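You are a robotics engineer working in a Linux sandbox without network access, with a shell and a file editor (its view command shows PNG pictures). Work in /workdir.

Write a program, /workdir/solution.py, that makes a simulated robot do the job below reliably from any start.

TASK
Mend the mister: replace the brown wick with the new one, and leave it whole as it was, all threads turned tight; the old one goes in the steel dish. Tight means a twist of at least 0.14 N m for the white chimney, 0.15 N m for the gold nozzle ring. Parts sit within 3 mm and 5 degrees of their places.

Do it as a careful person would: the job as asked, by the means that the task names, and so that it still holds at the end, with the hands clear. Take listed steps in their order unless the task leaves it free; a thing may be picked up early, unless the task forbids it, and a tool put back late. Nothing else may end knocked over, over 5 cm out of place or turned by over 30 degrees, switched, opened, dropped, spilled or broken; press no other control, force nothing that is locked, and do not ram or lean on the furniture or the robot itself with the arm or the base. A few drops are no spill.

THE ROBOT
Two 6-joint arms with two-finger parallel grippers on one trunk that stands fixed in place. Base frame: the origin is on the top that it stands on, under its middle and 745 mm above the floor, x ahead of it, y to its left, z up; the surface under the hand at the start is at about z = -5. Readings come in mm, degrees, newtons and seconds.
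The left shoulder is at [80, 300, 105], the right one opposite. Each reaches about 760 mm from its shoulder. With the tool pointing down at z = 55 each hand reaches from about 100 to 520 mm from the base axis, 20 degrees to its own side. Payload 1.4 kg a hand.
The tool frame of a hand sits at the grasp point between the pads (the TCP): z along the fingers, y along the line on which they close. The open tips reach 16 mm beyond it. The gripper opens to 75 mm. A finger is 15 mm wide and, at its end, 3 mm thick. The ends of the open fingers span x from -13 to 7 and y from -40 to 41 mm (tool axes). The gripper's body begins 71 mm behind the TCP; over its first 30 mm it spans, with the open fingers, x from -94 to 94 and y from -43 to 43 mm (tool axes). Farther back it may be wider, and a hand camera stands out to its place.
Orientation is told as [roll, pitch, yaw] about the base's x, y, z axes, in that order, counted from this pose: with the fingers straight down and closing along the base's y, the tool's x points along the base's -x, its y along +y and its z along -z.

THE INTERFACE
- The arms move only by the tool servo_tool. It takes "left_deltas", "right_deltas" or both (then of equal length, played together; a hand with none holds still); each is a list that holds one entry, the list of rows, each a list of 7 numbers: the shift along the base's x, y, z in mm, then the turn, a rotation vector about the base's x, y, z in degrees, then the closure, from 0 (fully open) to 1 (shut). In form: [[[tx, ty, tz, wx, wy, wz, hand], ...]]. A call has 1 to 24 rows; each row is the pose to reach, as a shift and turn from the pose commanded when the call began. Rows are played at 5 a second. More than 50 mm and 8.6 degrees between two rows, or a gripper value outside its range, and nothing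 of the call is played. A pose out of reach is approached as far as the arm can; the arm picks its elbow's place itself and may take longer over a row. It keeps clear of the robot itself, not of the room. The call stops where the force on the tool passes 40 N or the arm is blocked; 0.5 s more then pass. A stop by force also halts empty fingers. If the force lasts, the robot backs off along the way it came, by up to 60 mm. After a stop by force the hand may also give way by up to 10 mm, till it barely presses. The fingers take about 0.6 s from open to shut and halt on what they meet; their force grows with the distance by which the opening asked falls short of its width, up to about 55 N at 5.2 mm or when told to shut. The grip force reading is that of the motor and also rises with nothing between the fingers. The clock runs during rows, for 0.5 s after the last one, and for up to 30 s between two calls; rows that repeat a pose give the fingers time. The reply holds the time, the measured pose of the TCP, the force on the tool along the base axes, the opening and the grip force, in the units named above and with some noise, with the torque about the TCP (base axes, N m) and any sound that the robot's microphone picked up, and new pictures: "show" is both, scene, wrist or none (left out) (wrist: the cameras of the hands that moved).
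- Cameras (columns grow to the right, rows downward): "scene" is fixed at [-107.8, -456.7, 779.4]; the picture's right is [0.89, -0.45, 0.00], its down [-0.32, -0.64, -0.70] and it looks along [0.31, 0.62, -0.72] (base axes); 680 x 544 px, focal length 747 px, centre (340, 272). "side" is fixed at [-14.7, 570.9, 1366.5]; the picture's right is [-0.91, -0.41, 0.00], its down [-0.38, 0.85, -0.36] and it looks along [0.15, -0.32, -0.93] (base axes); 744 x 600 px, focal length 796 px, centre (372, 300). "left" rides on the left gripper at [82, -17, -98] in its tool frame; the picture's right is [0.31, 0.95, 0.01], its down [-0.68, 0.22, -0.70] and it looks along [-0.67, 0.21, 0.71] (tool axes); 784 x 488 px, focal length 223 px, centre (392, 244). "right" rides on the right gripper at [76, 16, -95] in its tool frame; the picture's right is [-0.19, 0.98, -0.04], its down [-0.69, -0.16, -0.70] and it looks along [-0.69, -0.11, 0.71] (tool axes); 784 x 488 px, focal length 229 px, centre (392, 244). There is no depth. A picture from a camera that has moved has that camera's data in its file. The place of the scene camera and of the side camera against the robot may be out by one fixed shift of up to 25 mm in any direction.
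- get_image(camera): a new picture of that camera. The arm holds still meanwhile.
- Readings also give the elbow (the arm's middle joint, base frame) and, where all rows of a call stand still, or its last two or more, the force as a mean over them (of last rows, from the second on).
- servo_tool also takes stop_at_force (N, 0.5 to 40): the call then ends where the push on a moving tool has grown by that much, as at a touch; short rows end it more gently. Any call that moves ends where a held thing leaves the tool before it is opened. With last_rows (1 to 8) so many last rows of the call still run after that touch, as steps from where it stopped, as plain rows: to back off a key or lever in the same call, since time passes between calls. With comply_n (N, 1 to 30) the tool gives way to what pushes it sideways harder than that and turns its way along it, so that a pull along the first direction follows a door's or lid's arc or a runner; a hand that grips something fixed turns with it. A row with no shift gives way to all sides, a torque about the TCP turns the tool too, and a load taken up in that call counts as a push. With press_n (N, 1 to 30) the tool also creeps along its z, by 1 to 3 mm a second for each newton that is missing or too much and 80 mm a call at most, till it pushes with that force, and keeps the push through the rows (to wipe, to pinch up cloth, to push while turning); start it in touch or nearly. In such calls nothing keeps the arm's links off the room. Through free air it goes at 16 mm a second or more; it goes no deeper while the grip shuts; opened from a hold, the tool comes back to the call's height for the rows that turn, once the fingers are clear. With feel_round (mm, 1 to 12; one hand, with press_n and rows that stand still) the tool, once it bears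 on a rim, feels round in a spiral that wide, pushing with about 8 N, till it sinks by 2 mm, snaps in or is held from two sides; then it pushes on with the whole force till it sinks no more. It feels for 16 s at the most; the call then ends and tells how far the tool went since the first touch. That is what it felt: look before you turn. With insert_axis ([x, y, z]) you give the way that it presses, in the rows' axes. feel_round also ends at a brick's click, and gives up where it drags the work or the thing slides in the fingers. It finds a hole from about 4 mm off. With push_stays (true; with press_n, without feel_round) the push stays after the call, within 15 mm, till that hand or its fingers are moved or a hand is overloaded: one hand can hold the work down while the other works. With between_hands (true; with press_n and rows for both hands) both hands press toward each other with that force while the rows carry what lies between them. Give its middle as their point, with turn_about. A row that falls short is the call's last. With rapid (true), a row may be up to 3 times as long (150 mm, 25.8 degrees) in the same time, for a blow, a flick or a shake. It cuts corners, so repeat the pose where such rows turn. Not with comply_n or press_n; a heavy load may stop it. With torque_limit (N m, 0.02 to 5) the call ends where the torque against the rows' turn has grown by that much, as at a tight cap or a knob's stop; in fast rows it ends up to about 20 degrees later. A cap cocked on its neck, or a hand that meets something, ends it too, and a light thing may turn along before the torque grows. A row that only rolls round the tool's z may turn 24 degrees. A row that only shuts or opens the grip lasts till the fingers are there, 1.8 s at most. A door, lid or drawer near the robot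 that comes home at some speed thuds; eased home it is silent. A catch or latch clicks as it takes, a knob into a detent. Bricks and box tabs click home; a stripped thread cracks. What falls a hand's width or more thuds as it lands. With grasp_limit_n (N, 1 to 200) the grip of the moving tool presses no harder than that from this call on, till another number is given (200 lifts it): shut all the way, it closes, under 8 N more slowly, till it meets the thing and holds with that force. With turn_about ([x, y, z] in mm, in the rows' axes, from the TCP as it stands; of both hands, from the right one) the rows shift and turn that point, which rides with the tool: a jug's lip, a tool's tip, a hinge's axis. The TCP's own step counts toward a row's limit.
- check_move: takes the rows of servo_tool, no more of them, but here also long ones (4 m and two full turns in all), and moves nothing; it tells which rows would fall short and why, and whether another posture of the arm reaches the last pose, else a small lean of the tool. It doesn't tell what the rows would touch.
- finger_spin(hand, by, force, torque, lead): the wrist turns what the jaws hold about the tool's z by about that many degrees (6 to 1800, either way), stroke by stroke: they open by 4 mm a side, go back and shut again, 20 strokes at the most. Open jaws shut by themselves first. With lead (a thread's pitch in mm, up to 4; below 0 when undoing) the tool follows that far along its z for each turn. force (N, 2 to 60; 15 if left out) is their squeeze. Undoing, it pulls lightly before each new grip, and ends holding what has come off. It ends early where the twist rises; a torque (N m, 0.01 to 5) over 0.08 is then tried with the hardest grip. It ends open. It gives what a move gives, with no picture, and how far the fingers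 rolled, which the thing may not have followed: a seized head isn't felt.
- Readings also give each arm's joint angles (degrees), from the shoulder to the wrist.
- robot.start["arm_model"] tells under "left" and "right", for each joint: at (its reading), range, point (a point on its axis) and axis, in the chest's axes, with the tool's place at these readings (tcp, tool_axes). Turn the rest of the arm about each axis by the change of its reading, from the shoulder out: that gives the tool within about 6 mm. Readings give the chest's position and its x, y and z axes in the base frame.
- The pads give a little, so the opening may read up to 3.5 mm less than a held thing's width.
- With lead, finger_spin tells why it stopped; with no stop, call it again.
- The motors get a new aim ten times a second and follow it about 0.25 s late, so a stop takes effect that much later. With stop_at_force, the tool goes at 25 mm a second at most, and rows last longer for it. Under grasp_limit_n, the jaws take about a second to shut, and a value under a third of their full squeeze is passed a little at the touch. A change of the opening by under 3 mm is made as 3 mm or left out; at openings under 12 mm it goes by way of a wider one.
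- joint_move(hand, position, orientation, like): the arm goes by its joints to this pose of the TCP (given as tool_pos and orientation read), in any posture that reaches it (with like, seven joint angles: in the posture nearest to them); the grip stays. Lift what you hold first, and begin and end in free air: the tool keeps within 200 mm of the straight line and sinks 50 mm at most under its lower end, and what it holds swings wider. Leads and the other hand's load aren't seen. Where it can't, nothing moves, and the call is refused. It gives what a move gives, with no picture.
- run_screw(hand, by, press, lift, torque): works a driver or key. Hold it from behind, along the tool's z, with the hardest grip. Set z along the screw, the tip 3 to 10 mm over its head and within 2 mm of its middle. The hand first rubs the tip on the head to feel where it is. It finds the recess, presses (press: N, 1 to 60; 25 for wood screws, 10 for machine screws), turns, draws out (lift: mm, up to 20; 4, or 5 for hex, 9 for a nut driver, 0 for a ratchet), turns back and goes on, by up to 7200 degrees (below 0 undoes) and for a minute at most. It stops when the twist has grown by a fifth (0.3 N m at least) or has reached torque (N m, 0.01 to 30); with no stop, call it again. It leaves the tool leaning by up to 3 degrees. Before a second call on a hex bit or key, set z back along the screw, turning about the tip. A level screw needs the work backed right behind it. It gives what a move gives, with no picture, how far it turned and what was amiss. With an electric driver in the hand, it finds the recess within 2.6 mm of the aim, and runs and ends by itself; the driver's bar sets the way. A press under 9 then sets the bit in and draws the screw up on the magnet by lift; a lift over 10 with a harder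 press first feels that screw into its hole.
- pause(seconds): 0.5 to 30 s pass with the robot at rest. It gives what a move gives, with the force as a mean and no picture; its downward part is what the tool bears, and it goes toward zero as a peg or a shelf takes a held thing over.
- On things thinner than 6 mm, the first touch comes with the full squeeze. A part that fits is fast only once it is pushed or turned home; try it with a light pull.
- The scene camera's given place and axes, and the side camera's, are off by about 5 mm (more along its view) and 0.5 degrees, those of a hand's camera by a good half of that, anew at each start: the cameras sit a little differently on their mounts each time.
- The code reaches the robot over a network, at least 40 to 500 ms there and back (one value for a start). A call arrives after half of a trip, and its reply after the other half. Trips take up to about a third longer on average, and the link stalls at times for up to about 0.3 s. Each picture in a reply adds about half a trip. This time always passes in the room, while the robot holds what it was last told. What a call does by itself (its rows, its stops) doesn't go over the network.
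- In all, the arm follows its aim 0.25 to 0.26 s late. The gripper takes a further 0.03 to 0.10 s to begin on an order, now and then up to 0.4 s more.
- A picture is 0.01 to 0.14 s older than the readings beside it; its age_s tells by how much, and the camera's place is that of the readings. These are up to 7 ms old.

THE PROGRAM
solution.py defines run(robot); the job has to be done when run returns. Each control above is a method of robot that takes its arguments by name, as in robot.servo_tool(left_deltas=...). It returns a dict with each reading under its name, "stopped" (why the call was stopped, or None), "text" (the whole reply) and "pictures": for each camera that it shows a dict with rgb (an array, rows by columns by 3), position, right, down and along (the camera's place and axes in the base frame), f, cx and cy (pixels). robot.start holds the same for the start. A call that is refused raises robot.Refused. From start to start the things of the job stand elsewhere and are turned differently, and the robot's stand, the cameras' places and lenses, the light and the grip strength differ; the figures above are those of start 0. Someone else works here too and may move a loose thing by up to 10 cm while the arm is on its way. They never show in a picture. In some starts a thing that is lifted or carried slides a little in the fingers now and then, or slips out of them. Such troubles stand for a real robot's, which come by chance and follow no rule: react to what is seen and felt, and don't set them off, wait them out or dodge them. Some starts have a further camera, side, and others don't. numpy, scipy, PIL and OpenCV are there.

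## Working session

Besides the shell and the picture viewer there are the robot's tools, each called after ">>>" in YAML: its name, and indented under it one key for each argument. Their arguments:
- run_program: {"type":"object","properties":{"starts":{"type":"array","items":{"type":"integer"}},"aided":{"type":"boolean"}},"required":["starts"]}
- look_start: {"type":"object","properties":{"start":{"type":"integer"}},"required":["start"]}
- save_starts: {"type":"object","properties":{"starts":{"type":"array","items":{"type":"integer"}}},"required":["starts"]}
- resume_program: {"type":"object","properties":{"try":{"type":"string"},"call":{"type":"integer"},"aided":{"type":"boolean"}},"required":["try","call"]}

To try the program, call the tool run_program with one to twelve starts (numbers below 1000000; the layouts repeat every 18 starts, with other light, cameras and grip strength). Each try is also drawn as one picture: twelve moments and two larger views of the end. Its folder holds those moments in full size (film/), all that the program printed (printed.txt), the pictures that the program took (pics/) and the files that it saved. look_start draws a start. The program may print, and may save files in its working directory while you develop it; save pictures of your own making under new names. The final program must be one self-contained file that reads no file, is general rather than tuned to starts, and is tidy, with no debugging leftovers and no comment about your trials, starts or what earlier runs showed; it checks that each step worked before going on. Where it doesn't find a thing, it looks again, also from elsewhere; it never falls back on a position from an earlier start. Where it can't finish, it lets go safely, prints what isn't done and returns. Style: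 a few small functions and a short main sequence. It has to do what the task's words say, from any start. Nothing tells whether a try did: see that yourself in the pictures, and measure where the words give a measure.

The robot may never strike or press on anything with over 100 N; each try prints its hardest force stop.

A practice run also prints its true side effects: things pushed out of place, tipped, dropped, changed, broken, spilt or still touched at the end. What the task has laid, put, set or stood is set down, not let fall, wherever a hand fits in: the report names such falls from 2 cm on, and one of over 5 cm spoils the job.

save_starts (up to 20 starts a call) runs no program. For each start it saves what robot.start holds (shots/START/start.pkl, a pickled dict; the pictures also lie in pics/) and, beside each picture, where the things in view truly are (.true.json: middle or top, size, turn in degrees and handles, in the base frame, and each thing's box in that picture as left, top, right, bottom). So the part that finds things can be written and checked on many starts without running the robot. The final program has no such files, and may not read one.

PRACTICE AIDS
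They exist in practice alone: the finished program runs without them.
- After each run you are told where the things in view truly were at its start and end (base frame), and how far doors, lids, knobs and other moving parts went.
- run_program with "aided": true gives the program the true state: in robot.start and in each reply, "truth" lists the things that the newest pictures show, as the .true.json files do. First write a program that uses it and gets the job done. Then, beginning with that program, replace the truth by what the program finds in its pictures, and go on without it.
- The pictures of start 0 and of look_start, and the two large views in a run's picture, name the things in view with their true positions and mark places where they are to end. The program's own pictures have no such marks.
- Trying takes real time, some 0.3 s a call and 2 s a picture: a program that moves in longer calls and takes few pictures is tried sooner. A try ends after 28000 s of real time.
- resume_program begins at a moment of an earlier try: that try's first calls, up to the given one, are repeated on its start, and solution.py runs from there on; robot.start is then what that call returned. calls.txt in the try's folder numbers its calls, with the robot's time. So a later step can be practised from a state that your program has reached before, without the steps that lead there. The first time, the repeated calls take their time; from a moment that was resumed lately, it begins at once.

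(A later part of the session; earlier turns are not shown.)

```bash
cd /workdir; for s in 2 5 6 8 12 14; do echo == $s; grep "SLIP\|fit_loose\|sits\|find_again\|lay_handy\|FAILED\|clasp False" runs/018_start$s/dbg.txt | sed 's/  */ /g; s/\[ /[/g; s/\([0-9]\)\.[0-9]\([] ]\)/\1\2/g; s/\. / /g' | cut -c1-135 | awk '{if($0 ~ /r45 0.00/){z++} else {if(z)print "   ("z" empty)"; z=0; print}}'; done
```

```text
== 2
 231 484 find_dropped SLIP chimney at [393 151 139]
 235 490 sits chimney False [0.81, 0.22] off [-1 0 -14] lean 3.4
 237 496 sits chimney False [0.95, 0.26] off [-0 0 -5] lean 3.0
 241 504 fit_loose at [484 154 -1] r45 0.93 [473 140 17] ax[-0 0 -0] col 0 | T[478 132 14.] t105 y-52.0
 243 515 fit_loose at [473 140 -1] r10 0.77 [474 140 17] ax[-1 0 -0] col 0 | T[478 132 14.] t105 y-52.0
 254 538 find_dropped SLIP mist head at [364 52 64]
 260 548 fit_loose at [451 -25 -1] r45 0.92 [460 -33 12 ] ax[-0 1 0] col 0 | T[459 -40 9.] t88 y-177.0
 262 556 fit_loose at [460 -33 -1] r10 0.98 [459 -36 12] ax[-0 1 0.] col 0 | T[459 -40 9.] t88 y-177.0
 275 584 find_dropped SLIP old wick at [556 71 151]
 281 592 fit_loose at [529 55 -1] r45 0.72 [528 45 2] ax[0 1 0 ] col 0 | T[528 38 1.] t90 y-7.0
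 283 598 fit_loose at [528 45 -1] r10 0.66 [531 41 4] ax[0 1 -0 ] col 0 | T[528 38 1.] t90 y-7.0
 337 687 find_dropped SLIP new wick at [270 152 185]
 341 693 sits new wick False [0.8, 0.31] off [-3 -0 -3] lean 2.9
 343 700 sits new wick False [0.85, 0.49] off [1 -1 -3 ] lean 1.8
 347 708 fit_loose at [217 1 -1] r45 0.90 [288 -45 3] ax[-1 0 0] col 0 | T[251 187 1.] t90 y-167.0
 349 714 fit_loose at [288 -45 -1] r10 0.05 [300 -45 3] ax[0 0 0 ] col 0 | T[251 187 1.] t90 y-167.0
 352 722 fit_loose at [288 -45 -1] r10 0.05 [303 -28 3] ax[1 -0 0.] col 0 | T[251 187 1.] t90 y-167.0
 354 728 fit_loose at [288 -45 -1] r10 0.12 [304 -34 3] ax[1 -0 -0.] col 0 | T[251 187 1.] t90 y-167.0
 356 734 fit_loose at [121 268 -1] r45 0.55 [125 202 3] ax[-0 0 0 ] col 0 | T[251 187 1.] t90 y-167.0
 360 742 fit_loose at [325 85 -1] r45 0.71 [372 134 1] ax[0 0 0] col 0 | T[251 187 1.] t90 y-167.0
 362 747 fit_loose at [372 134 -1] r10 0.14 [362 144 32] ax[0 0 1.] col 0 | T[251 187 1.] t90 y-167.0
 364 753 fit_loose at [372 134 -1] r10 0.58 [363 125 3] ax[0 0 -0 ] col 0 | T[251 187 1.] t90 y-167.0
 366 757 fit_loose at [372 134 -1] r10 0.49 [388 152 2] ax[-0 1 0.] col 0 | T[251 187 1.] t90 y-167.0
 368 761 fit_loose at [229 52 -1] r45 0.40 [199 43 3] ax[-0 1 -0 ] col 0 | T[251 187 1.] t90 y-167.0
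 373 776 fit_loose at [244 106 -1] r45 0.69 [250 173 5] ax[-0 1 0 ] col 0 | T[251 187 1.] t90 y-167.0
 375 782 fit_loose at [250 173 -1] r10 0.94 [248 189 2] ax[-0 1 -0 ] col 0 | T[251 187 1.] t90 y-167.0
 377 788 fit_loose at [248 189 -1] r10 0.98 [246 190 4 ] ax[-0 1 0 ] col 0 | T[251 187 1.] t90 y-167.0
 378 790 give_up FAILED er, name, True)
== 5
 106 272 find_dropped SLIP nozzle ring at [182 81 151]
 112 283 fit_loose at [73 -109 -2 ] r45 0.36 [45 -36 18] ax[0 -0 -0] col 0 | T[375 8 7.] t180 y161.0
 115 295 fit_loose at [376 25 -2 ] r45 0.80 [382 9 12] ax[1 -0 -0] col 0 | T[375 8 7.] t180 y161.0
 117 304 fit_loose at [382 9 -2 ] r10 0.99 [383 7 5] ax[-0 0 1.] col 0 | T[375 8 7.] t180 y161.0
 119 310 fit_loose at [383 7 -2 ] r10 0.79 [382 6 4] ax[0 0 1.] col 0 | T[375 8 7.] t180 y161.0
 131 339 find_dropped SLIP cover at [323 154 219]
 135 345 sits cover False [0.71, 0.41] off [-4 -1 -14] lean 0.6
 137 352 sits cover False [0.96, 0.41] off [2 2 -13] lean 2.0
 141 359 fit_loose at [307 175 -2 ] r45 0.28 [329 139 39] ax[-0 -0 1.] col 0 | T[318 142 58.] t26 y150.0
 143 363 fit_loose at [367 142 -2 ] r45 0.31 [326 147 40] ax[-0 -0 1 ] col 0 | T[318 142 58.] t26 y150.0
 147 370 fit_loose at [292 85 -2 ] r45 0.25 [335 120 34] ax[-0 -0 1.] col 0 | T[318 142 58.] t26 y150.0
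 149 374 fit_loose at [358 73 -2 ] r45 0.25 [323 125 39] ax[-0 -0 1.] col 0 | T[318 142 58.] t26 y150.0
 153 385 fit_loose at [383 241 46] r45 0.16 [338 206 83] ax[0 0 1.] col 0 | T[318 142 58.] t26 y150.0
 155 389 fit_loose at [173 167 7] r45 0.29 [135 132 44 ] ax[-0 0 1 ] col 0 | T[318 142 58.] t26 y150.0
   (1 empty)
 161 402 fit_loose at [409 58 -2 ] r45 0.21 [359 2 34] ax[-0 0 1.] col 0 | T[318 142 58.] t26 y150.0
 166 414 fit_loose at [226 -61 -2 ] r45 0.25 [299 -12 42] ax[0 0 1.] col 0 | T[318 142 58.] t26 y150.0
 168 420 fit_loose at [292 376 -2 ] r45 0.06 [282 311 35] ax[-0 -0 1.] col 0 | T[318 142 58.] t26 y150.0
   (3 empty)
 181 452 fit_loose at [-13 241 -2 ] r45 0.25 [53 241 36] ax[0 -0 1.] col 0 | T[318 142 58.] t26 y150.0
 181 452 give_up FAILED ^^^^^
== 6
 219 482 find_dropped SLIP chimney at [148 18 155]
 223 488 sits chimney False [0.76, 0.21] off [0 1 -10] lean 1.4
 225 494 sits chimney False [0.69, 0.33] off [0 0 -15] lean 0.5
 229 503 fit_loose at [361 -55 -3] r45 0.06 [329 13 17 ] ax[-0 -0 0 ] col 0 | T[56 -61 13.] t105 y106.0
 231 509 fit_loose at [121 271 -3] r45 0.30 [181 338 39 ] ax[0 -0 1.] col 0 | T[56 -61 13.] t105 y106.0
 235 520 fit_loose at [82 -4 -3] r45 0.86 [59 -60 18] ax[1 0 -0] col 0 | T[56 -61 13.] t105 y106.0
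 238 533 fit_loose at [59 -60 -3] r10 0.63 [53 -63 18] ax[0 0 -0] col 0 | T[56 -61 13.] t105 y106.0
 278 602 find_dropped SLIP old wick at [280 188 145]
 284 612 fit_loose at [202 121 -3] r45 0.55 [205 187 31] ax[0 0 1.] col 0 | T[316 179 23.] t137 y-110.0
 286 617 fit_loose at [349 205 -3] r45 0.66 [318 163 2 ] ax[0 0 0 ] col 0 | T[316 179 23.] t137 y-110.0
 288 623 fit_loose at [318 163 -3] r10 0.73 [312 174 1] ax[0 0 -0 ] col 0 | T[316 179 23.] t137 y-110.0
 291 633 fit_loose at [312 174 -3] r10 0.39 [304 186 3] ax[-0 1 -0] col 0 | T[316 179 23.] t137 y-110.0
 293 639 fit_loose at [312 174 -3] r10 0.79 [307 175 1] ax[0 0 -0 ] col 0 | T[316 179 23.] t137 y-110.0
 294 641 give_up FAILED take(worker, name)
== 8
 112 295 find_dropped SLIP nozzle ring at [303 298 55]
 118 305 fit_loose at [286 292 -10 ] r45 0.75 [286 299 -6] ax[0 -0 1.] col 0 | T[295 296 4.] t180 y90 old
 120 314 fit_loose at [286 299 -10 ] r10 0.88 [286 293 -6] ax[-0 -0 1.] col 0 | T[295 296 4.] t180 y90 old
 143 356 find_dropped SLIP cover at [197 195 57 ]
 149 365 fit_loose at [205 226 -10 ] r45 0.82 [204 210 22] ax[-0 0 1.] col 0 | T[112 82 81.] t0 y-130 old
 151 370 fit_loose at [204 210 -10 ] r10 0.71 [198 205 23] ax[0 -0 1.] col 0 | T[112 82 81.] t0 y-130 old
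 153 376 fit_loose at [198 205 -10.] r10 0.81 [204 209 23 ] ax[0 0 1.] col 0 | T[112 82 81.] t0 y-130 old
 241 552 find_dropped SLIP chimney at [229 171 159]
 247 561 fit_loose at [190 58 -10 ] r45 0.83 [174 40 8] ax[-0 -1 -0] col 0 | T[112 82 88.] t0 y-129 old
 249 570 fit_loose at [174 40 -10 ] r10 0.77 [183 35 8] ax[-0 -1 -0] col 0 | T[112 82 88.] t0 y-129 old
 251 577 fit_loose at [183 35 -10 ] r10 0.78 [175 37 7] ax[-0 -1 -0] col 0 | T[112 82 88.] t0 y-129 old
 289 647 find_dropped SLIP old wick at [160 102 119]
 293 654 sits old wick False [0.82, 0.37] off [-2 2 -7] lean 3.0
 295 661 sits old wick False [0.83, 0.39] off [1 3 -9] lean 5.1
 299 670 fit_loose at [124 238 -10 ] r45 0.70 [161 239 -4] ax[0 0 -0 ] col 0 | 
 301 675 fit_loose at [161 239 -10 ] r10 0.48 [160 247 24] ax[-0 -0 1.] col 0 | 
 303 682 fit_loose at [161 239 -10 ] r10 0.11 [174 222 23] ax[-0 -0 1.] col 0 | 
 306 691 fit_loose at [161 239 -10 ] r10 0.47 [148 257 -6] ax[0 0 0] col 0 | 
 308 697 fit_loose at [217 130 -10 ] r45 0.38 [235 171 -4] ax[0 0 0 ] col 0 | 
 312 704 fit_loose at [121 178 -10 ] r45 0.78 [63 162 -4] ax[0 0 0 ] col 0 | 
 314 709 fit_loose at [63 162 -10 ] r10 0.87 [48 164 -4] ax[0 0 -0 ] col 0 | 
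 316 715 fit_loose at [48 164 -10 ] r10 0.59 [44 142 -7] ax[0 0 -0 ] col 0 | 
 318 718 fit_loose at [48 164 -10 ] r10 0.92 [50 143 -7] ax[0 0 -0 ] col 0 | 
 320 723 fit_loose at [61 145 -10 ] r45 0.61 [43 149 -5] ax[0 0 -0 ] col 0 | 
 324 733 fit_loose at [130 -16 -10 ] r45 0.20 [180 -29 -6] ax[0 0 0 ] col 0 | 
 326 738 fit_loose at [28 61 -10 ] r45 0.47 [-18 29 -6] ax[0 1 -0 ] col 0 | 
 331 750 fit_loose at [-10 262 -10 ] r45 0.28 [13 212 -5] ax[-0 1 0 ] col 0 | 
 333 755 fit_loose at [109 86 34] r45 0.50 [97 146 38] ax[0 0 -0] col 0 | 
 337 766 fit_loose at [67 10 -10 ] r45 0.49 [20 59 -5] ax[1 0 -0 ] col 1 | 
 339 770 fit_loose at [181 88 -10 ] r45 0.49 [199 159 -4] ax[1 -0 -0 ] col 0 | 
 344 782 fit_loose at [133 349 -10 ] r45 0.97 [104 362 -5] ax[-0 1 0.] col 0 | 
 346 790 fit_loose at [104 362 -10 ] r10 0.08 [107 348 -5] ax[0 1 0.] col 0 | 
 348 794 fit_loose at [104 362 -10 ] r10 0.93 [104 376 -4] ax[-0 1 -0.] col 0 | 
 350 799 fit_loose at [104 376 -10 ] r10 1.00 [104 356 -5] ax[0 1 -0.] col 0 | 
 351 801 give_up FAILED take(worker, name)
== 12
 126 282 find_dropped SLIP cover at [155 80 101]
 130 287 sits cover True [0.83, 0.78] off [0 -0 -0] lean 1.0
 140 303 find_dropped SLIP cover at [152 86 151]
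 144 308 sits cover True [0.88, 0] off [0 0 -0] lean 1.3
 155 329 find_dropped SLIP cover at [202 136 186]
 159 334 sits cover False [0.54, 0.28] off [2 -1 4] lean 4.2
 161 341 sits cover False [0.69, 0.33] off [0 -0 -0] lean 0.8
 165 347 fit_loose at [133 202 1] r45 0.15 [132 165 38] ax[0 -0 1.] col 0 | T[165 99 106.] t34 y-158.0
 167 351 fit_loose at [139 358 1] r45 0.06 [93 358 36] ax[0 0 1.] col 0 | T[165 99 106.] t34 y-158.0
 172 363 fit_loose at [40 118 1] r45 0.02 [3 168 38] ax[-0 -0 1.] col 0 | T[165 99 106.] t34 y-158.0
   (1 empty)
 178 374 fit_loose at [220 106 1] r45 0.33 [191 56 39] ax[-0 -0 1.] col 0 | T[165 99 106.] t34 y-158.0
 180 377 fit_loose at [79 10 1] r45 0.80 [12 -2 39] ax[-0 0 1.] col 0 | T[165 99 106.] t34 y-158.0
 182 381 fit_loose at [12 -2 1] r10 0.99 [13 -2 39] ax[-0 -0 1.] col 0 | T[165 99 106.] t34 y-158.0
 185 388 find_again mister
 197 420 give_up FAILED take_off(hand, shape)
 find_again(hand, name)
 File "solution.py", line 1214, in find_again
== 14
 210 452 find_dropped SLIP chimney at [284 -405 67]
 216 461 fit_loose at [310 -391 -2] r45 0.90 [282 -391 36] ax[0 -0 1.] col 0 | T[273 -396 34.] t0 y112.0
 218 471 fit_loose at [282 -391 -2] r10 0.85 [283 -394 37] ax[-0 0 1.] col 0 | T[273 -396 34.] t0 y112.0
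 227 491 find_dropped SLIP mist head at [126 -110 126]
 233 500 fit_loose at [136 -109 -2] r45 0.62 [116 -46 8] ax[0 0 -0 ] col 0 | T[132 -118 5.] t0 y-111.0
 235 507 fit_loose at [139 -277 -2] r45 0.83 [97 -240 10] ax[1 -0 0.] col 0 | T[132 -118 5.] t0 y-111 old
 237 517 fit_loose at [97 -240 -2] r10 0.39 [111 -248 10] ax[1 0 -0.] col 0 | T[132 -118 5.] t0 y-111.0
 239 523 fit_loose at [97 -240 -2] r10 0.51 [98 -251 9] ax[0 1 -0.] col 0 | T[132 -118 5.] t0 y-111.0
 242 534 fit_loose at [97 -240 -2] r10 0.00 | T[132 -118 5.] t0 y-111 old
 246 545 fit_loose at [-73 -100 -2] r45 0.26 [-24 -46 11 ] ax[0 -0 -0 ] col 0 | T[132 -118 5.] t0 y-111.0
 248 548 fit_loose at [169 -190 -2] r45 0.66 [136 -119 14] ax[1 0 0 ] col 0 | T[132 -118 5.] t0 y-111.0
 250 558 fit_loose at [136 -119 -2] r10 0.98 [135 -114 12] ax[0 -0 1.] col 0 | T[132 -118 5.] t0 y-111.0
 253 566 fit_loose at [135 -114 -2] r10 0.88 [139 -114 10] ax[-0 -0 1.] col 0 | T[132 -118 5.] t0 y-111.0
 264 587 find_dropped SLIP old wick at [211 -62 112]
 268 592 sits old wick False [0.85, 0.36] off [-0 0 -3 ] lean 1.2
 270 600 sits old wick False [0.79, 0.38] off [-0 -1 -5] lean 1.1
 274 606 fit_loose at [196 -1 -2] r45 0.60 [197 -16 2] ax[-0 1 0 ] col 0 | T[192 -1 -2.] t90 y-168.0
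   (1 empty)
 280 619 fit_loose at [235 31 -2] r45 0.67 [193 2 3 ] ax[-0 1 0 ] col 0 | T[192 -1 -2.] t90 y-168.0
 282 624 fit_loose at [193 2 -2] r10 0.61 [195 4 2] ax[-0 1 -0] col 0 | T[192 -1 -2.] t90 y-168.0
 284 629 fit_loose at [193 2 -2] r10 0.79 [197 4 1] ax[-0 1 -0 ] col 0 | T[192 -1 -2.] t90 y-168.0
 336 718 find_dropped SLIP new wick at [289 -348 140]
 342 726 fit_loose at [133 -247 -2] r45 0.82 [79 -190 3 ] ax[1 -0 0.] col 0 | T[244 -376 -2.] t90 y161.0
 344 733 fit_loose at [79 -190 -2] r10 0.76 [67 -188 2] ax[1 0 0.] col 0 | T[244 -376 -2.] t90 y161.0
 346 740 fit_loose at [67 -188 -2] r10 0.92 [74 -192 1] ax[1 0 -0.] col 0 | T[244 -376 -2.] t90 y161.0
 347 742 give_up FAILED r, name, True)
```

```bash
cd /workdir && wc -l src/*.py && cat build.py && cat src/a_head.py src/b_shapes.py
```

```text
   73 src/a_head.py
  156 src/b_shapes.py
  238 src/c_vision.py
  140 src/d_arm.py
  235 src/e_hand.py
  376 src/f_find.py
  539 src/g_job.py
 1757 total
import glob,sys
src=''.join(open(f).read() for f in sorted(glob.glob('/workdir/src/*.py'))).rstrip()+'\n'
open('/workdir/sol.py','w').write(src)
if len(sys.argv)>1:
    extra=''.join('\n\n'+open(f).read() for f in sys.argv[1:] if f!='final')
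    open('/workdir/solution.py','w').write(src+extra)
"""Change the wick of the oil mister.

The mister is taken apart (ring, cover, chimney, mist head, wick), the parts are stood on the
table, the wicks are swapped and everything is put back. Each round part is found by fitting
its outline to the hand camera's picture. Lengths are in mm, angles in degrees.
"""
from contextlib import contextmanager, suppress
from dataclasses import dataclass, replace
from functools import cached_property
from itertools import product

import cv2
import numpy as np
from scipy.interpolate import PchipInterpolator
from scipy.optimize import least_squares
from scipy.spatial.distance import cdist
from scipy.spatial.transform import Rotation

UP = np.array([0.0, 0.0, 1.0])
DOWN = np.diag([-1.0, 1.0, -1.0])
RANDOM = np.random.default_rng(0)


class Failed(Exception):
    """A step could not be done."""


class Slipped(Exception):
    """A part has left the fingers."""


def length(v):
    return np.linalg.norm(v, axis=-1)


def unit(v):
    return v / np.maximum(length(v), 1e-9)[..., None]


def rot(vector):
    return Rotation.from_rotvec(np.asarray(vector, float), degrees=True).as_matrix()


def rotvec(matrix):
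    return Rotation.from_matrix(matrix).as_rotvec(degrees=True)


def angle(a, b):
    return np.degrees(np.arctan2(np.linalg.norm(np.cross(a, b)), np.dot(a, b)))


def swing(a, b):
    """The shortest rotation that takes direction a to direction b."""
    return rot(unit(np.cross(a, b)) * angle(a, b))


def heading(degrees):
    return rot(np.multiply.outer(degrees, UP))[..., 0]


def bearing(v):
    return np.degrees(np.arctan2(v[..., 1], v[..., 0]))


def random_turns(n, lean):
    """Rotations with any heading that lean by about that much."""
    return rot(UP * RANDOM.uniform(-180, 180, (n, 1))) @ rot(RANDOM.normal(0, lean, (n, 3)) * [1, 1, 0])


def grid(*axes):
    return np.stack(np.meshgrid(*axes, indexing="ij"), -1).reshape(-1, len(axes))


# ---------------------------------------------------------------- shapes

@dataclass(frozen=True)
class Shape:
    """A turned part at scale 1: (radius, height) along its outside, then inward over its top.

    Heights are those in the assembled mister, so assembled parts share one origin.
    """
    name: str
    profile: tuple
    rims: tuple  # the corners of the profile that show as lines
    tint: tuple = (0, 0)  # its brightness and warmth against the table's, as logarithms

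    @property
    def foot(self):
        return self.profile[0][1]

    @property
    def top(self):
        return self.profile[-1][1]

    @property
    def radius(self):
        return max(r for r, _ in self.profile)

    @cached_property
    def drums(self):
        """Radii and top heights of a few cylinders that fill the shape."""
        return np.array(self.profile[:-4:1 + len(self.profile) // 9] + self.profile[-4:]).T

    @cached_property
    def samples(self):
        """Points (radius, height, angle) round the rims, and (radius, height, slope) up the flanks."""
        corners = np.array(self.profile, float)
        rims = [grid([r], [z], np.arange(0.5, n) * 2 * np.pi / n)
                for r, z in corners[list(self.rims)] for n in [int(5 * r) + 12]]
        flanks = []
        for a, b in zip(corners, corners[1:]):
            n = int(b[1] - a[1]) + 1
            if b[1] > a[1] and (n > 2 or len(corners) > 20):
                along = a + (b - a) * np.arange(0.5, n)[:, None] / n
                flanks.append(np.c_[along, np.full(n, (b[0] - a[0]) / (b[1] - a[1]))])
        return np.vstack(rims), np.vstack(flanks)


def smooth(*corners):
    r, z = np.transpose(corners)
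    fine = np.linspace(z[0], z[-1], 240)
    return tuple(zip(PchipInterpolator(z, r)(fine), fine))


TANK = Shape("tank", ((49, 0), (52.5, 3.4), (52.5, 44), (46.2, 44), (46.2, 48.6), (13.8, 48.6), (13.8, 60.5), (7, 60.5)),
             (1, 2, 3, 4, 5, 6, 7))
WICK = Shape("new wick", ((3.6, 11.3), (4.6, 12.5), (4.6, 75.8), (3.6, 77)), (0, 3), (-0.15, 0))
OLD_WICK = replace(WICK, name="old wick", tint=(-0.45, 0.55))
HEAD = Shape("mist head", ((12.4, 60.7), (12.4, 82.2), (11, 83.6), (8.4, 83.6)), (0, 1, 3), (-0.95, 0))
CHIMNEY = Shape("chimney", ((18.9, 48.8), (18.9, 84.4), (8.5, 90.3), (8.5, 124.5), (6.3, 126.4), (3.6, 126.4)),
                (0, 1, 2, 3, 5), (0, 0))
DOME = smooth((52.3, 43.8), (51.8, 56), (50.1, 66), (45.7, 76), (39.4, 85), (30, 93), (21.5, 99.5), (16.3, 102.8))
COVER = Shape("cover", DOME + ((16.3, 116.8), (9, 116.8)), (0, -3, -2, -1), (-0.35, 0.55))
RING = Shape("nozzle ring", ((14.4, 116.8), (14.4, 130), (9, 130)), (0, 1, 2), (-0.5, 0.7))
STACK = (TANK, OLD_WICK, HEAD, CHIMNEY, COVER, RING)
STAND = Shape("stand", ((85, 3), (85, 11.3), (45, 11.3), (45, 34)), ())  # the room that the stand takes up round its wick

# Outline of an open finger in the tool frame, y counted from its pad.
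FINGER = np.array([[-31.8, -0.15, -20], [-5.7, -0.15, 14.9], [6.2, -0.15, 14.4], [6.2, 2.3, 14.4],
                   [6.8, 6.7, -13], [6.8, 16.5, -36]])


@dataclass
class Body:
    """One or more coaxial shapes at a pose."""
    shapes: tuple
    origin: np.ndarray
    axis: np.ndarray
    scale: float

    def at(self, height):
        return self.origin + self.axis * self.scale * height

    @property
    def middle(self):
        return self.at((self.shapes[0].foot + self.shapes[-1].top) / 2)

    @property
    def foot(self):
        return self.at(self.shapes[0].foot)

    @property
    def top(self):
        return self.at(max(shape.top for shape in self.shapes))

    @property
    def part(self):
        """The topmost shape alone."""
        return replace(self, shapes=self.shapes[-1:])

    @property
    def rest(self):
        return replace(self, shapes=self.shapes[:-1])

    def plus(self, shape):
        return replace(self, shapes=self.shapes + (shape,))

    def shifted(self, shift, by=(0, 0, 0)):
        """The same body shifted, and turned about its middle."""
        return self.moved(rot(by), self.middle + shift - rot(by) @ self.middle)

    def placed(self, height, point, axis=None):
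        """The same body with the given height of its axis at the given point."""
        axis = self.axis if axis is None else axis
        return replace(self, origin=point - axis * self.scale * height, axis=axis)

    def moved(self, turn, shift):
        return replace(self, origin=turn @ self.origin + shift, axis=turn @ self.axis)

    def local(self, points):
        """Radius and height of points, at scale 1."""
        d = (points - self.origin) / self.scale
        z = d @ self.axis
        return np.sqrt(np.maximum((d * d).sum(-1) - z * z, 0)), z

    def holds(self, points, margin=-0.3):
        r, z = self.local(points)
        inside = np.zeros(z.shape, bool)
        for shape in self.shapes:
            rs, zs = np.array(shape.profile).T
            inside |= r < np.interp(z, zs + 1e-4 * np.arange(len(zs)), rs, left=-99, right=-99) + margin
        return inside

    def balls(self):
        """Balls (x, y, z, radius) that about fill the body."""
        balls = []
        for shape in self.shapes:
            r = min(shape.radius, (shape.top - shape.foot) / 2, 18.8)
            ring = [heading(a) * (shape.radius - r) for a in range(0, 360, 45)] if shape.radius > r + 2 else [0 * UP]
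            for z in np.linspace(shape.foot + r, shape.top - r, 2 + int((shape.top - shape.foot) / 30)):
                balls += [[*(self.at(z) + self.scale * swing(UP, self.axis) @ out), self.scale * r] for out in ring]
        return np.array(balls)

    def outline(self, eye):
        """Points on the rims and flanks as seen from eye, with their tangents."""
        (far,), (high,) = self.local(eye[None])
        u = unit(eye - self.at(high) + 1e-6)
        v = np.cross(self.axis, u)
        rows = []
        for rims, flanks in (shape.samples for shape in self.shapes if shape.rims):
            r, z, slope = flanks.T
            cos = (r + slope * (high - z)) / max(far, 1e-6)
            rows += [rims] + [np.c_[r, z, side * np.arccos(np.clip(cos, -1, 1))][np.abs(cos) < 1] for side in (1, -1)]
        r, z, t = np.vstack(rows).T[:, :, None]
        points = self.origin + self.scale * (r * (np.cos(t) * u + np.sin(t) * v) + z * self.axis)
        bare = ~self.holds(points + unit(eye - points), -1)
        return points[bare], (np.cos(t) * v - np.sin(t) * u)[bare]
```

```bash
cd /workdir && cat src/c_vision.py
```

```text
# ---------------------------------------------------------------- pictures and outline fitting

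CELL = 3.0
FOUND = 0.55  # the share of an outline that has to show


class View:
    """A picture with its camera. Pixels marked in `hidden` are left out of every fit."""

    def __init__(self, picture):
        self.rgb = np.asarray(picture["rgb"], np.float32)
        self.eye = np.array(picture["position"], float)
        self.axes = np.array([picture[k] for k in ("right", "down", "along")], float)
        self.f, self.centre = picture["f"], np.array([picture["cx"], picture["cy"]]) - 0.5
        self.tone = cv2.GaussianBlur(np.log(self.rgb + 25), (0, 0), 0.6)
        self.hidden = np.zeros(self.rgb.shape[:2], np.uint8)
        self.maps = {}

    def project(self, points):
        d = (points - self.eye) @ self.axes.T
        return self.centre + self.f * d[..., :2] / np.maximum(d[..., 2:], 1e-3)

    def ground(self, uv, z):
        """Where the rays through pixels meet the level z."""
        uv = (np.asarray(uv, float) - self.centre) / self.f
        ray = uv @ self.axes[:2] + self.axes[2]
        return self.eye + ray * (z - self.eye[2]) / np.minimum(ray[..., 2:], -1e-3)

    def normals(self, points, tangents):
        t = unit(self.project(points + 0.05 * tangents) - self.project(points))
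        return np.stack([t[..., 1], -t[..., 0]], -1)

    def read(self, image, uv):
        """Nearest pixel values, and whether each pixel is in sight."""
        h, w = self.hidden.shape
        u, v = np.moveaxis(np.clip(uv + 0.5, 0, [w - 1, h - 1]).astype(np.int32), -1, 0)
        return image[v, u], (u > 2) & (u < w - 3) & (v > 2) & (v < h - 3) & (self.hidden[v, u] == 0)

    def hide(self, points, grow=2):
        """Mark the convex hull of points as hidden."""
        points = points[(points - self.eye) @ self.axes[2] > 5]
        if len(points) > 2:
            hull = cv2.convexHull(np.clip(self.project(points), -9000, 9000).round().astype(np.int32))
            cv2.fillConvexPoly(self.hidden, hull, 1)
            cv2.polylines(self.hidden, [hull], True, 1, 2 * grow + 1)

    def hide_balls(self, balls):
        for *centre, radius in balls:
            self.hide(centre + radius * unit(grid(*[(-1, 0, 1)] * 3)))

    def overhead(self, z):
        """The picture laid flat on level z, as seen from far above, CELL mm to a pixel."""
        top = View({"rgb": np.zeros((500, 500, 3)), "position": [150, 0, z + 1e5], "right": [1, 0, 0],
                    "down": [0, -1, 0], "along": -UP, "f": 1e5 / CELL, "cx": 250, "cy": 250})
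        uv = self.project(top.ground(grid(np.arange(500), np.arange(500))[:, ::-1], z)).reshape(500, 500, 2)
        soft = cv2.GaussianBlur(self.tone, (0, 0), 0.7)
        top.tone = cv2.remap(soft, np.float32(np.clip(uv, -9, 9000)), None, cv2.INTER_LINEAR, borderMode=cv2.BORDER_REPLICATE)
        top.hidden = np.uint8(~self.read(self.hidden, uv)[1])
        return top

    @cached_property
    def colours(self):
        """Darkness and warmth, blurred."""
        tone = cv2.GaussianBlur(self.tone, (0, 0), 5)
        return np.dstack([-tone.mean(2), 1.5 * (tone[..., 0] - tone[..., 2])])

    def off_colour(self, body):
        """How far the colour of a part, against that of the table round it, is from what it should be (1: too far)."""
        shape = body.shapes[-1]
        heights = np.linspace(shape.foot, shape.top, 14)[2:-1]
        radii = 0.8 * body.scale * np.interp(heights, *np.transpose(shape.profile)[::-1])
        out = unit(np.cross(np.cross(body.axis, self.eye - body.middle), body.axis))
        table = body.middle * [1, 1, 0] + heading(np.arange(0, 1080, 10)) * np.linspace(70, 130, 108)[:, None]
        tones = [self.read(self.tone, self.project(points)) for points in (body.at(heights[:, None]) + np.outer(radii, out), table)]
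        if min(seen.sum() for _, seen in tones) < 3:
            return 0.0
        tint = np.subtract(*(np.median(tone[seen], 0) for tone, seen in tones))
        return length(([tint.mean(), tint[0] - tint[2]] - np.array(shape.tint)) / [0.6, 0.35])

    def edge_map(self, blur):
        """Edge strength (0 to 1) along the doubled angle of the gradient."""
        if blur not in self.maps:
            gx, gy = (cv2.Sobel(self.tone, cv2.CV_32F, *d, scale=1 / 8) for d in ((1, 0), (0, 1)))
            xx, yy, xy = (gx * gx).sum(2), (gy * gy).sum(2), (gx * gy).sum(2)
            floor = 4 * np.median((xx + yy)[self.hidden == 0][::7].tolist() + [0]) + 0.03 ** 2
            field = np.dstack([xx - yy, 2 * xy]) / (xx + yy + floor)[..., None]
            self.maps[blur] = cv2.GaussianBlur(field, (0, 0), blur)
        return self.maps[blur]

    def match(self, uv, normals, blur):
        """Mean agreement of the picture's edges with sets of outline pixels (last axis but one)."""
        field, seen = self.read(self.edge_map(blur), uv)
        nx, ny = normals[..., 0], normals[..., 1]
        agree = field[..., 0] * (nx * nx - ny * ny) + field[..., 1] * 2 * nx * ny
        return (agree * seen).sum(-1) / np.maximum(seen.sum(-1), 0.6 * seen.shape[-1])

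    def snap(self, uv, normals, reach, brighter=False):
        """Distance along each normal to the best edge within reach, and its strength."""
        t = np.arange(-reach - 1, reach + 1.01, 0.5)
        line = uv[:, None] + t[:, None] * normals[:, None]
        beside = (normals[:, ::-1] * [-1, 1])[:, None]
        values = sum(cv2.remap(self.tone, (line + k * beside).astype(np.float32), None, cv2.INTER_CUBIC,
                               borderMode=cv2.BORDER_REPLICATE) for k in (-1, 0, 1)) / 3
        slope = values[:, 2:] - values[:, :-2]
        g = np.maximum(slope.mean(2), 0) * 1.7 if brighter else np.linalg.norm(slope, axis=2)
        peak = (g[:, 1:-1] >= g[:, :-2]) & (g[:, 1:-1] > g[:, 2:])
        k = (peak * np.sqrt(g[:, 1:-1]) * np.exp(-0.5 * (t[2:-2] / reach) ** 2)).argmax(1)
        i = np.arange(len(uv))
        a, b, c = g[i, k], g[i, k + 1], g[i, k + 2]
        return t[k + 2] + 0.25 * np.clip((a - c) / np.minimum(a - 2 * b + c, -1e-9), -1, 1), b * peak[i, k]

    def outline(self, body, others=(), gap=2.5):
        """Outline points, about gap pixels apart, that neither the body nor the others hide, with normals."""
        points, tangents = body.outline(self.eye)
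        keep = np.unique(np.floor(self.project(points) / gap) @ [1, 1e5], return_index=True)[1]
        points, tangents = points[keep], tangents[keep]
        ray = points[:, None] + np.geomspace(1.5, 120, 26)[:, None] * unit(self.eye - points)[:, None]
        free = ~body.holds(ray).any(1)
        for other in others:
            free &= ~other.holds(ray, 1.0).any(1)
        return points[free], self.normals(points[free], tangents[free])

    def pull(self, points, normals, reach, brighter=False):
        """Per outline point in sight: pixels to its edge, weight, and pixels per mm of shift."""
        uv = self.project(points)
        seen = self.read(self.hidden, uv)[1]
        if seen.sum() < 8:
            return np.zeros((0, 3)), np.zeros(0), np.zeros(0), np.zeros((0, 3))
        points, normals, uv = points[seen], normals[seen], uv[seen]
        miss, strength = self.snap(uv, normals, reach, brighter)
        slope = np.stack([((self.project(points + 0.1 * e) - uv) * normals).sum(1) for e in np.eye(3)], 1)
        return points, miss, np.clip((strength - 0.015) / 0.08, 0, 1), 10 * slope


def robust_step(jacobian, miss, weight, reach, prior, offset):
    """One step of reweighted least squares; `prior` rows pull `offset` towards zero."""
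    step = np.zeros(jacobian.shape[1])
    for _ in range(4):
        w = weight / (1 + ((miss - jacobian @ step) / (0.15 + 0.25 * reach)) ** 2) ** 2
        info = jacobian.T * w @ jacobian + prior.T @ prior
        step = np.linalg.solve(info, jacobian.T * w @ miss - prior.T @ offset)
    return step


def refine(view, body, guess, slack, lean, others):
    """Fit a body to a picture's edges; slack (mm, per axis) and lean tie it to the guess.

    Returns the share of its outline that was found, less the strain on that tie, and the body.
    """
    prior = np.zeros((6, 6))
    prior[:3, :3], prior[3:, 3:] = slack, np.eye(3) / np.radians(lean)
    for reach in (3, 2.5, 2, 1.5, 1.5):
        points, miss, weight, slope = view.pull(*view.outline(body, others), reach)
        if len(points) == 0:
            return 0.0, guess
        offset = prior @ np.r_[body.middle - guess.middle, np.cross(guess.axis, body.axis)]
        step = robust_step(np.c_[slope, np.cross(points - body.middle, slope)], miss, weight, reach, prior, offset)
        body = body.shifted(step[:3], np.degrees(step[3:]))
    found = (np.abs(miss) < 0.9) * np.minimum(2 * weight, 1)
    return found.sum() / max(len(found), 30) - 0.004 * offset @ offset, body


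def sweep(view, body, radius, others):
    """The likeliest places for a body within radius of where it is, on its own level."""
    step = max(2.0, 2 * np.linalg.norm(body.middle - view.eye) / view.f)
    fine = grid(*[np.arange(-6, 7) * step] * 2, [0])
    n = int(radius / (13 * step) + 0.5)
    found = []
    for patch in grid(*[np.arange(-n, n + 1) * 13 * step] * 2, [0]):
        points, normals = view.outline(body.shifted(patch), others, 4)
        if len(points) > 8:
            score = view.match(view.project(points + fine[:, None]), normals, 2)
            best = body.shifted(patch + fine[score.argmax()])
            found.append((score.max() - (TANK not in body.shapes and view.off_colour(best) > 1), best))
    return [best for score, best in sorted(found, key=lambda f: -f[0])[:3] if score > 0]


def locate(view, guess, slack=(6, 6, 4), lean=2.0, others=(), axes=np.eye(3), radius=0):
    """Find a body near a guess, or up to radius beside it: (share of the outline found, body)."""
    tie = axes.T / np.array(slack, float)[:, None]
    fits = [(0.0, guess)]
    for start in sweep(view, guess, radius, others) if radius else [guess]:
        points, normals = view.outline(start, others, 3.5)
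        if len(points) < 8:
            continue
        ray, depth = unit(start.middle - view.eye), np.linalg.norm(start.middle - view.eye)
        across = swing(view.axes[2], ray) @ view.axes[:2].T * 1.5 * depth / view.f
        n = min(int(2 * max(slack) / np.linalg.norm(across[:, 0])) + 1, 9)
        shifts = grid(*[np.arange(-n, n + 1)] * 2) @ across.T
        moves = view.project(start.middle + shifts) - view.project(start.middle)
        leans = grid(*[np.linspace(-1.5, 1.5, 1 + 2 * int(lean / 2)) * lean * (lean >= 2)] * 2) @ swing(UP, start.axis)[:, :2].T
        tries = []
        for by in leans:
            for along in np.arange(-2, 3) * min(slack):
                uv = view.project((points - start.middle) @ rot(by).T + start.middle + along * ray)
                score = view.match(uv + moves[:, None], normals, 1.2)
                score -= 0.004 * (((shifts + along * ray) @ tie.T) ** 2).sum(1) + 0.004 * by @ by / lean ** 2
                tries.append((score.max(), start.shifted(shifts[score.argmax()] + along * ray, by)))
        fits += [refine(view, body, start, tie, lean, others) for _, body in sorted(tries, key=lambda t: -t[0])[:5]]
    return max(fits, key=lambda f: f[0])


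def finger_outline(width):
    points, tangents = [], []
    for side in (1, -1):
        corners = (FINGER + [0, width / 2, 0]) * [1, side, 1]
        for a, b, n in zip(corners, corners[1:], (12, 4, 2, 10, 10)):
            points.append(a + (b - a) * np.linspace(0, 1, n + 2)[1:-1, None])
            tangents.append(np.tile(side * unit(b - a), (n, 1)))
    return np.vstack(points), np.vstack(tangents)


def mount_error(view, tool, turn, width):
    """How far a hand camera sits from its given place (tool axes), from its open fingers."""
    points, tangents = finger_outline(width)
    points, tangents = points @ turn.T + tool, tangents @ turn.T
    normals = view.normals(points, tangents)
    shifts = grid(*[np.arange(-9, 9.1, 1.5)] * 3)
    uv = view.project(points + shifts[:, None])
    grey = view.tone.mean(2)
    contrast = view.read(grey, uv + 2 * normals)[0] - view.read(grey, uv - 2 * normals)[0]
    shift = shifts[np.minimum(contrast, 0.4).mean(1).argmax()]
    for reach in (4, 3, 2, 1.5):
        _, miss, weight, slope = view.pull(points + shift, normals, reach, brighter=True)
        shift = shift + robust_step(slope, miss, weight, reach, np.eye(3) / 8, shift / 8)
    return -shift @ turn


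def hide_hand(view, tool, turn, width):
    back = [[-27, 6.7, -13], [-27, 0, -13], [6.8, 0, -13]]
    tip = np.vstack([FINGER[1:5], [[-5.7, 2.3, 14.9]], back])
    root = np.vstack([FINGER[4:5], back, grid([-70, 8], [0, 30], [-56])])
    for piece in (tip, root):
        for side in (1, -1):
            view.hide((piece + [0, width / 2, 0]) * [1, side, 1] @ turn.T + tool)
    view.hide(grid([-90, -5], [-48, 48], [-62, -130]) @ turn.T + tool)
```

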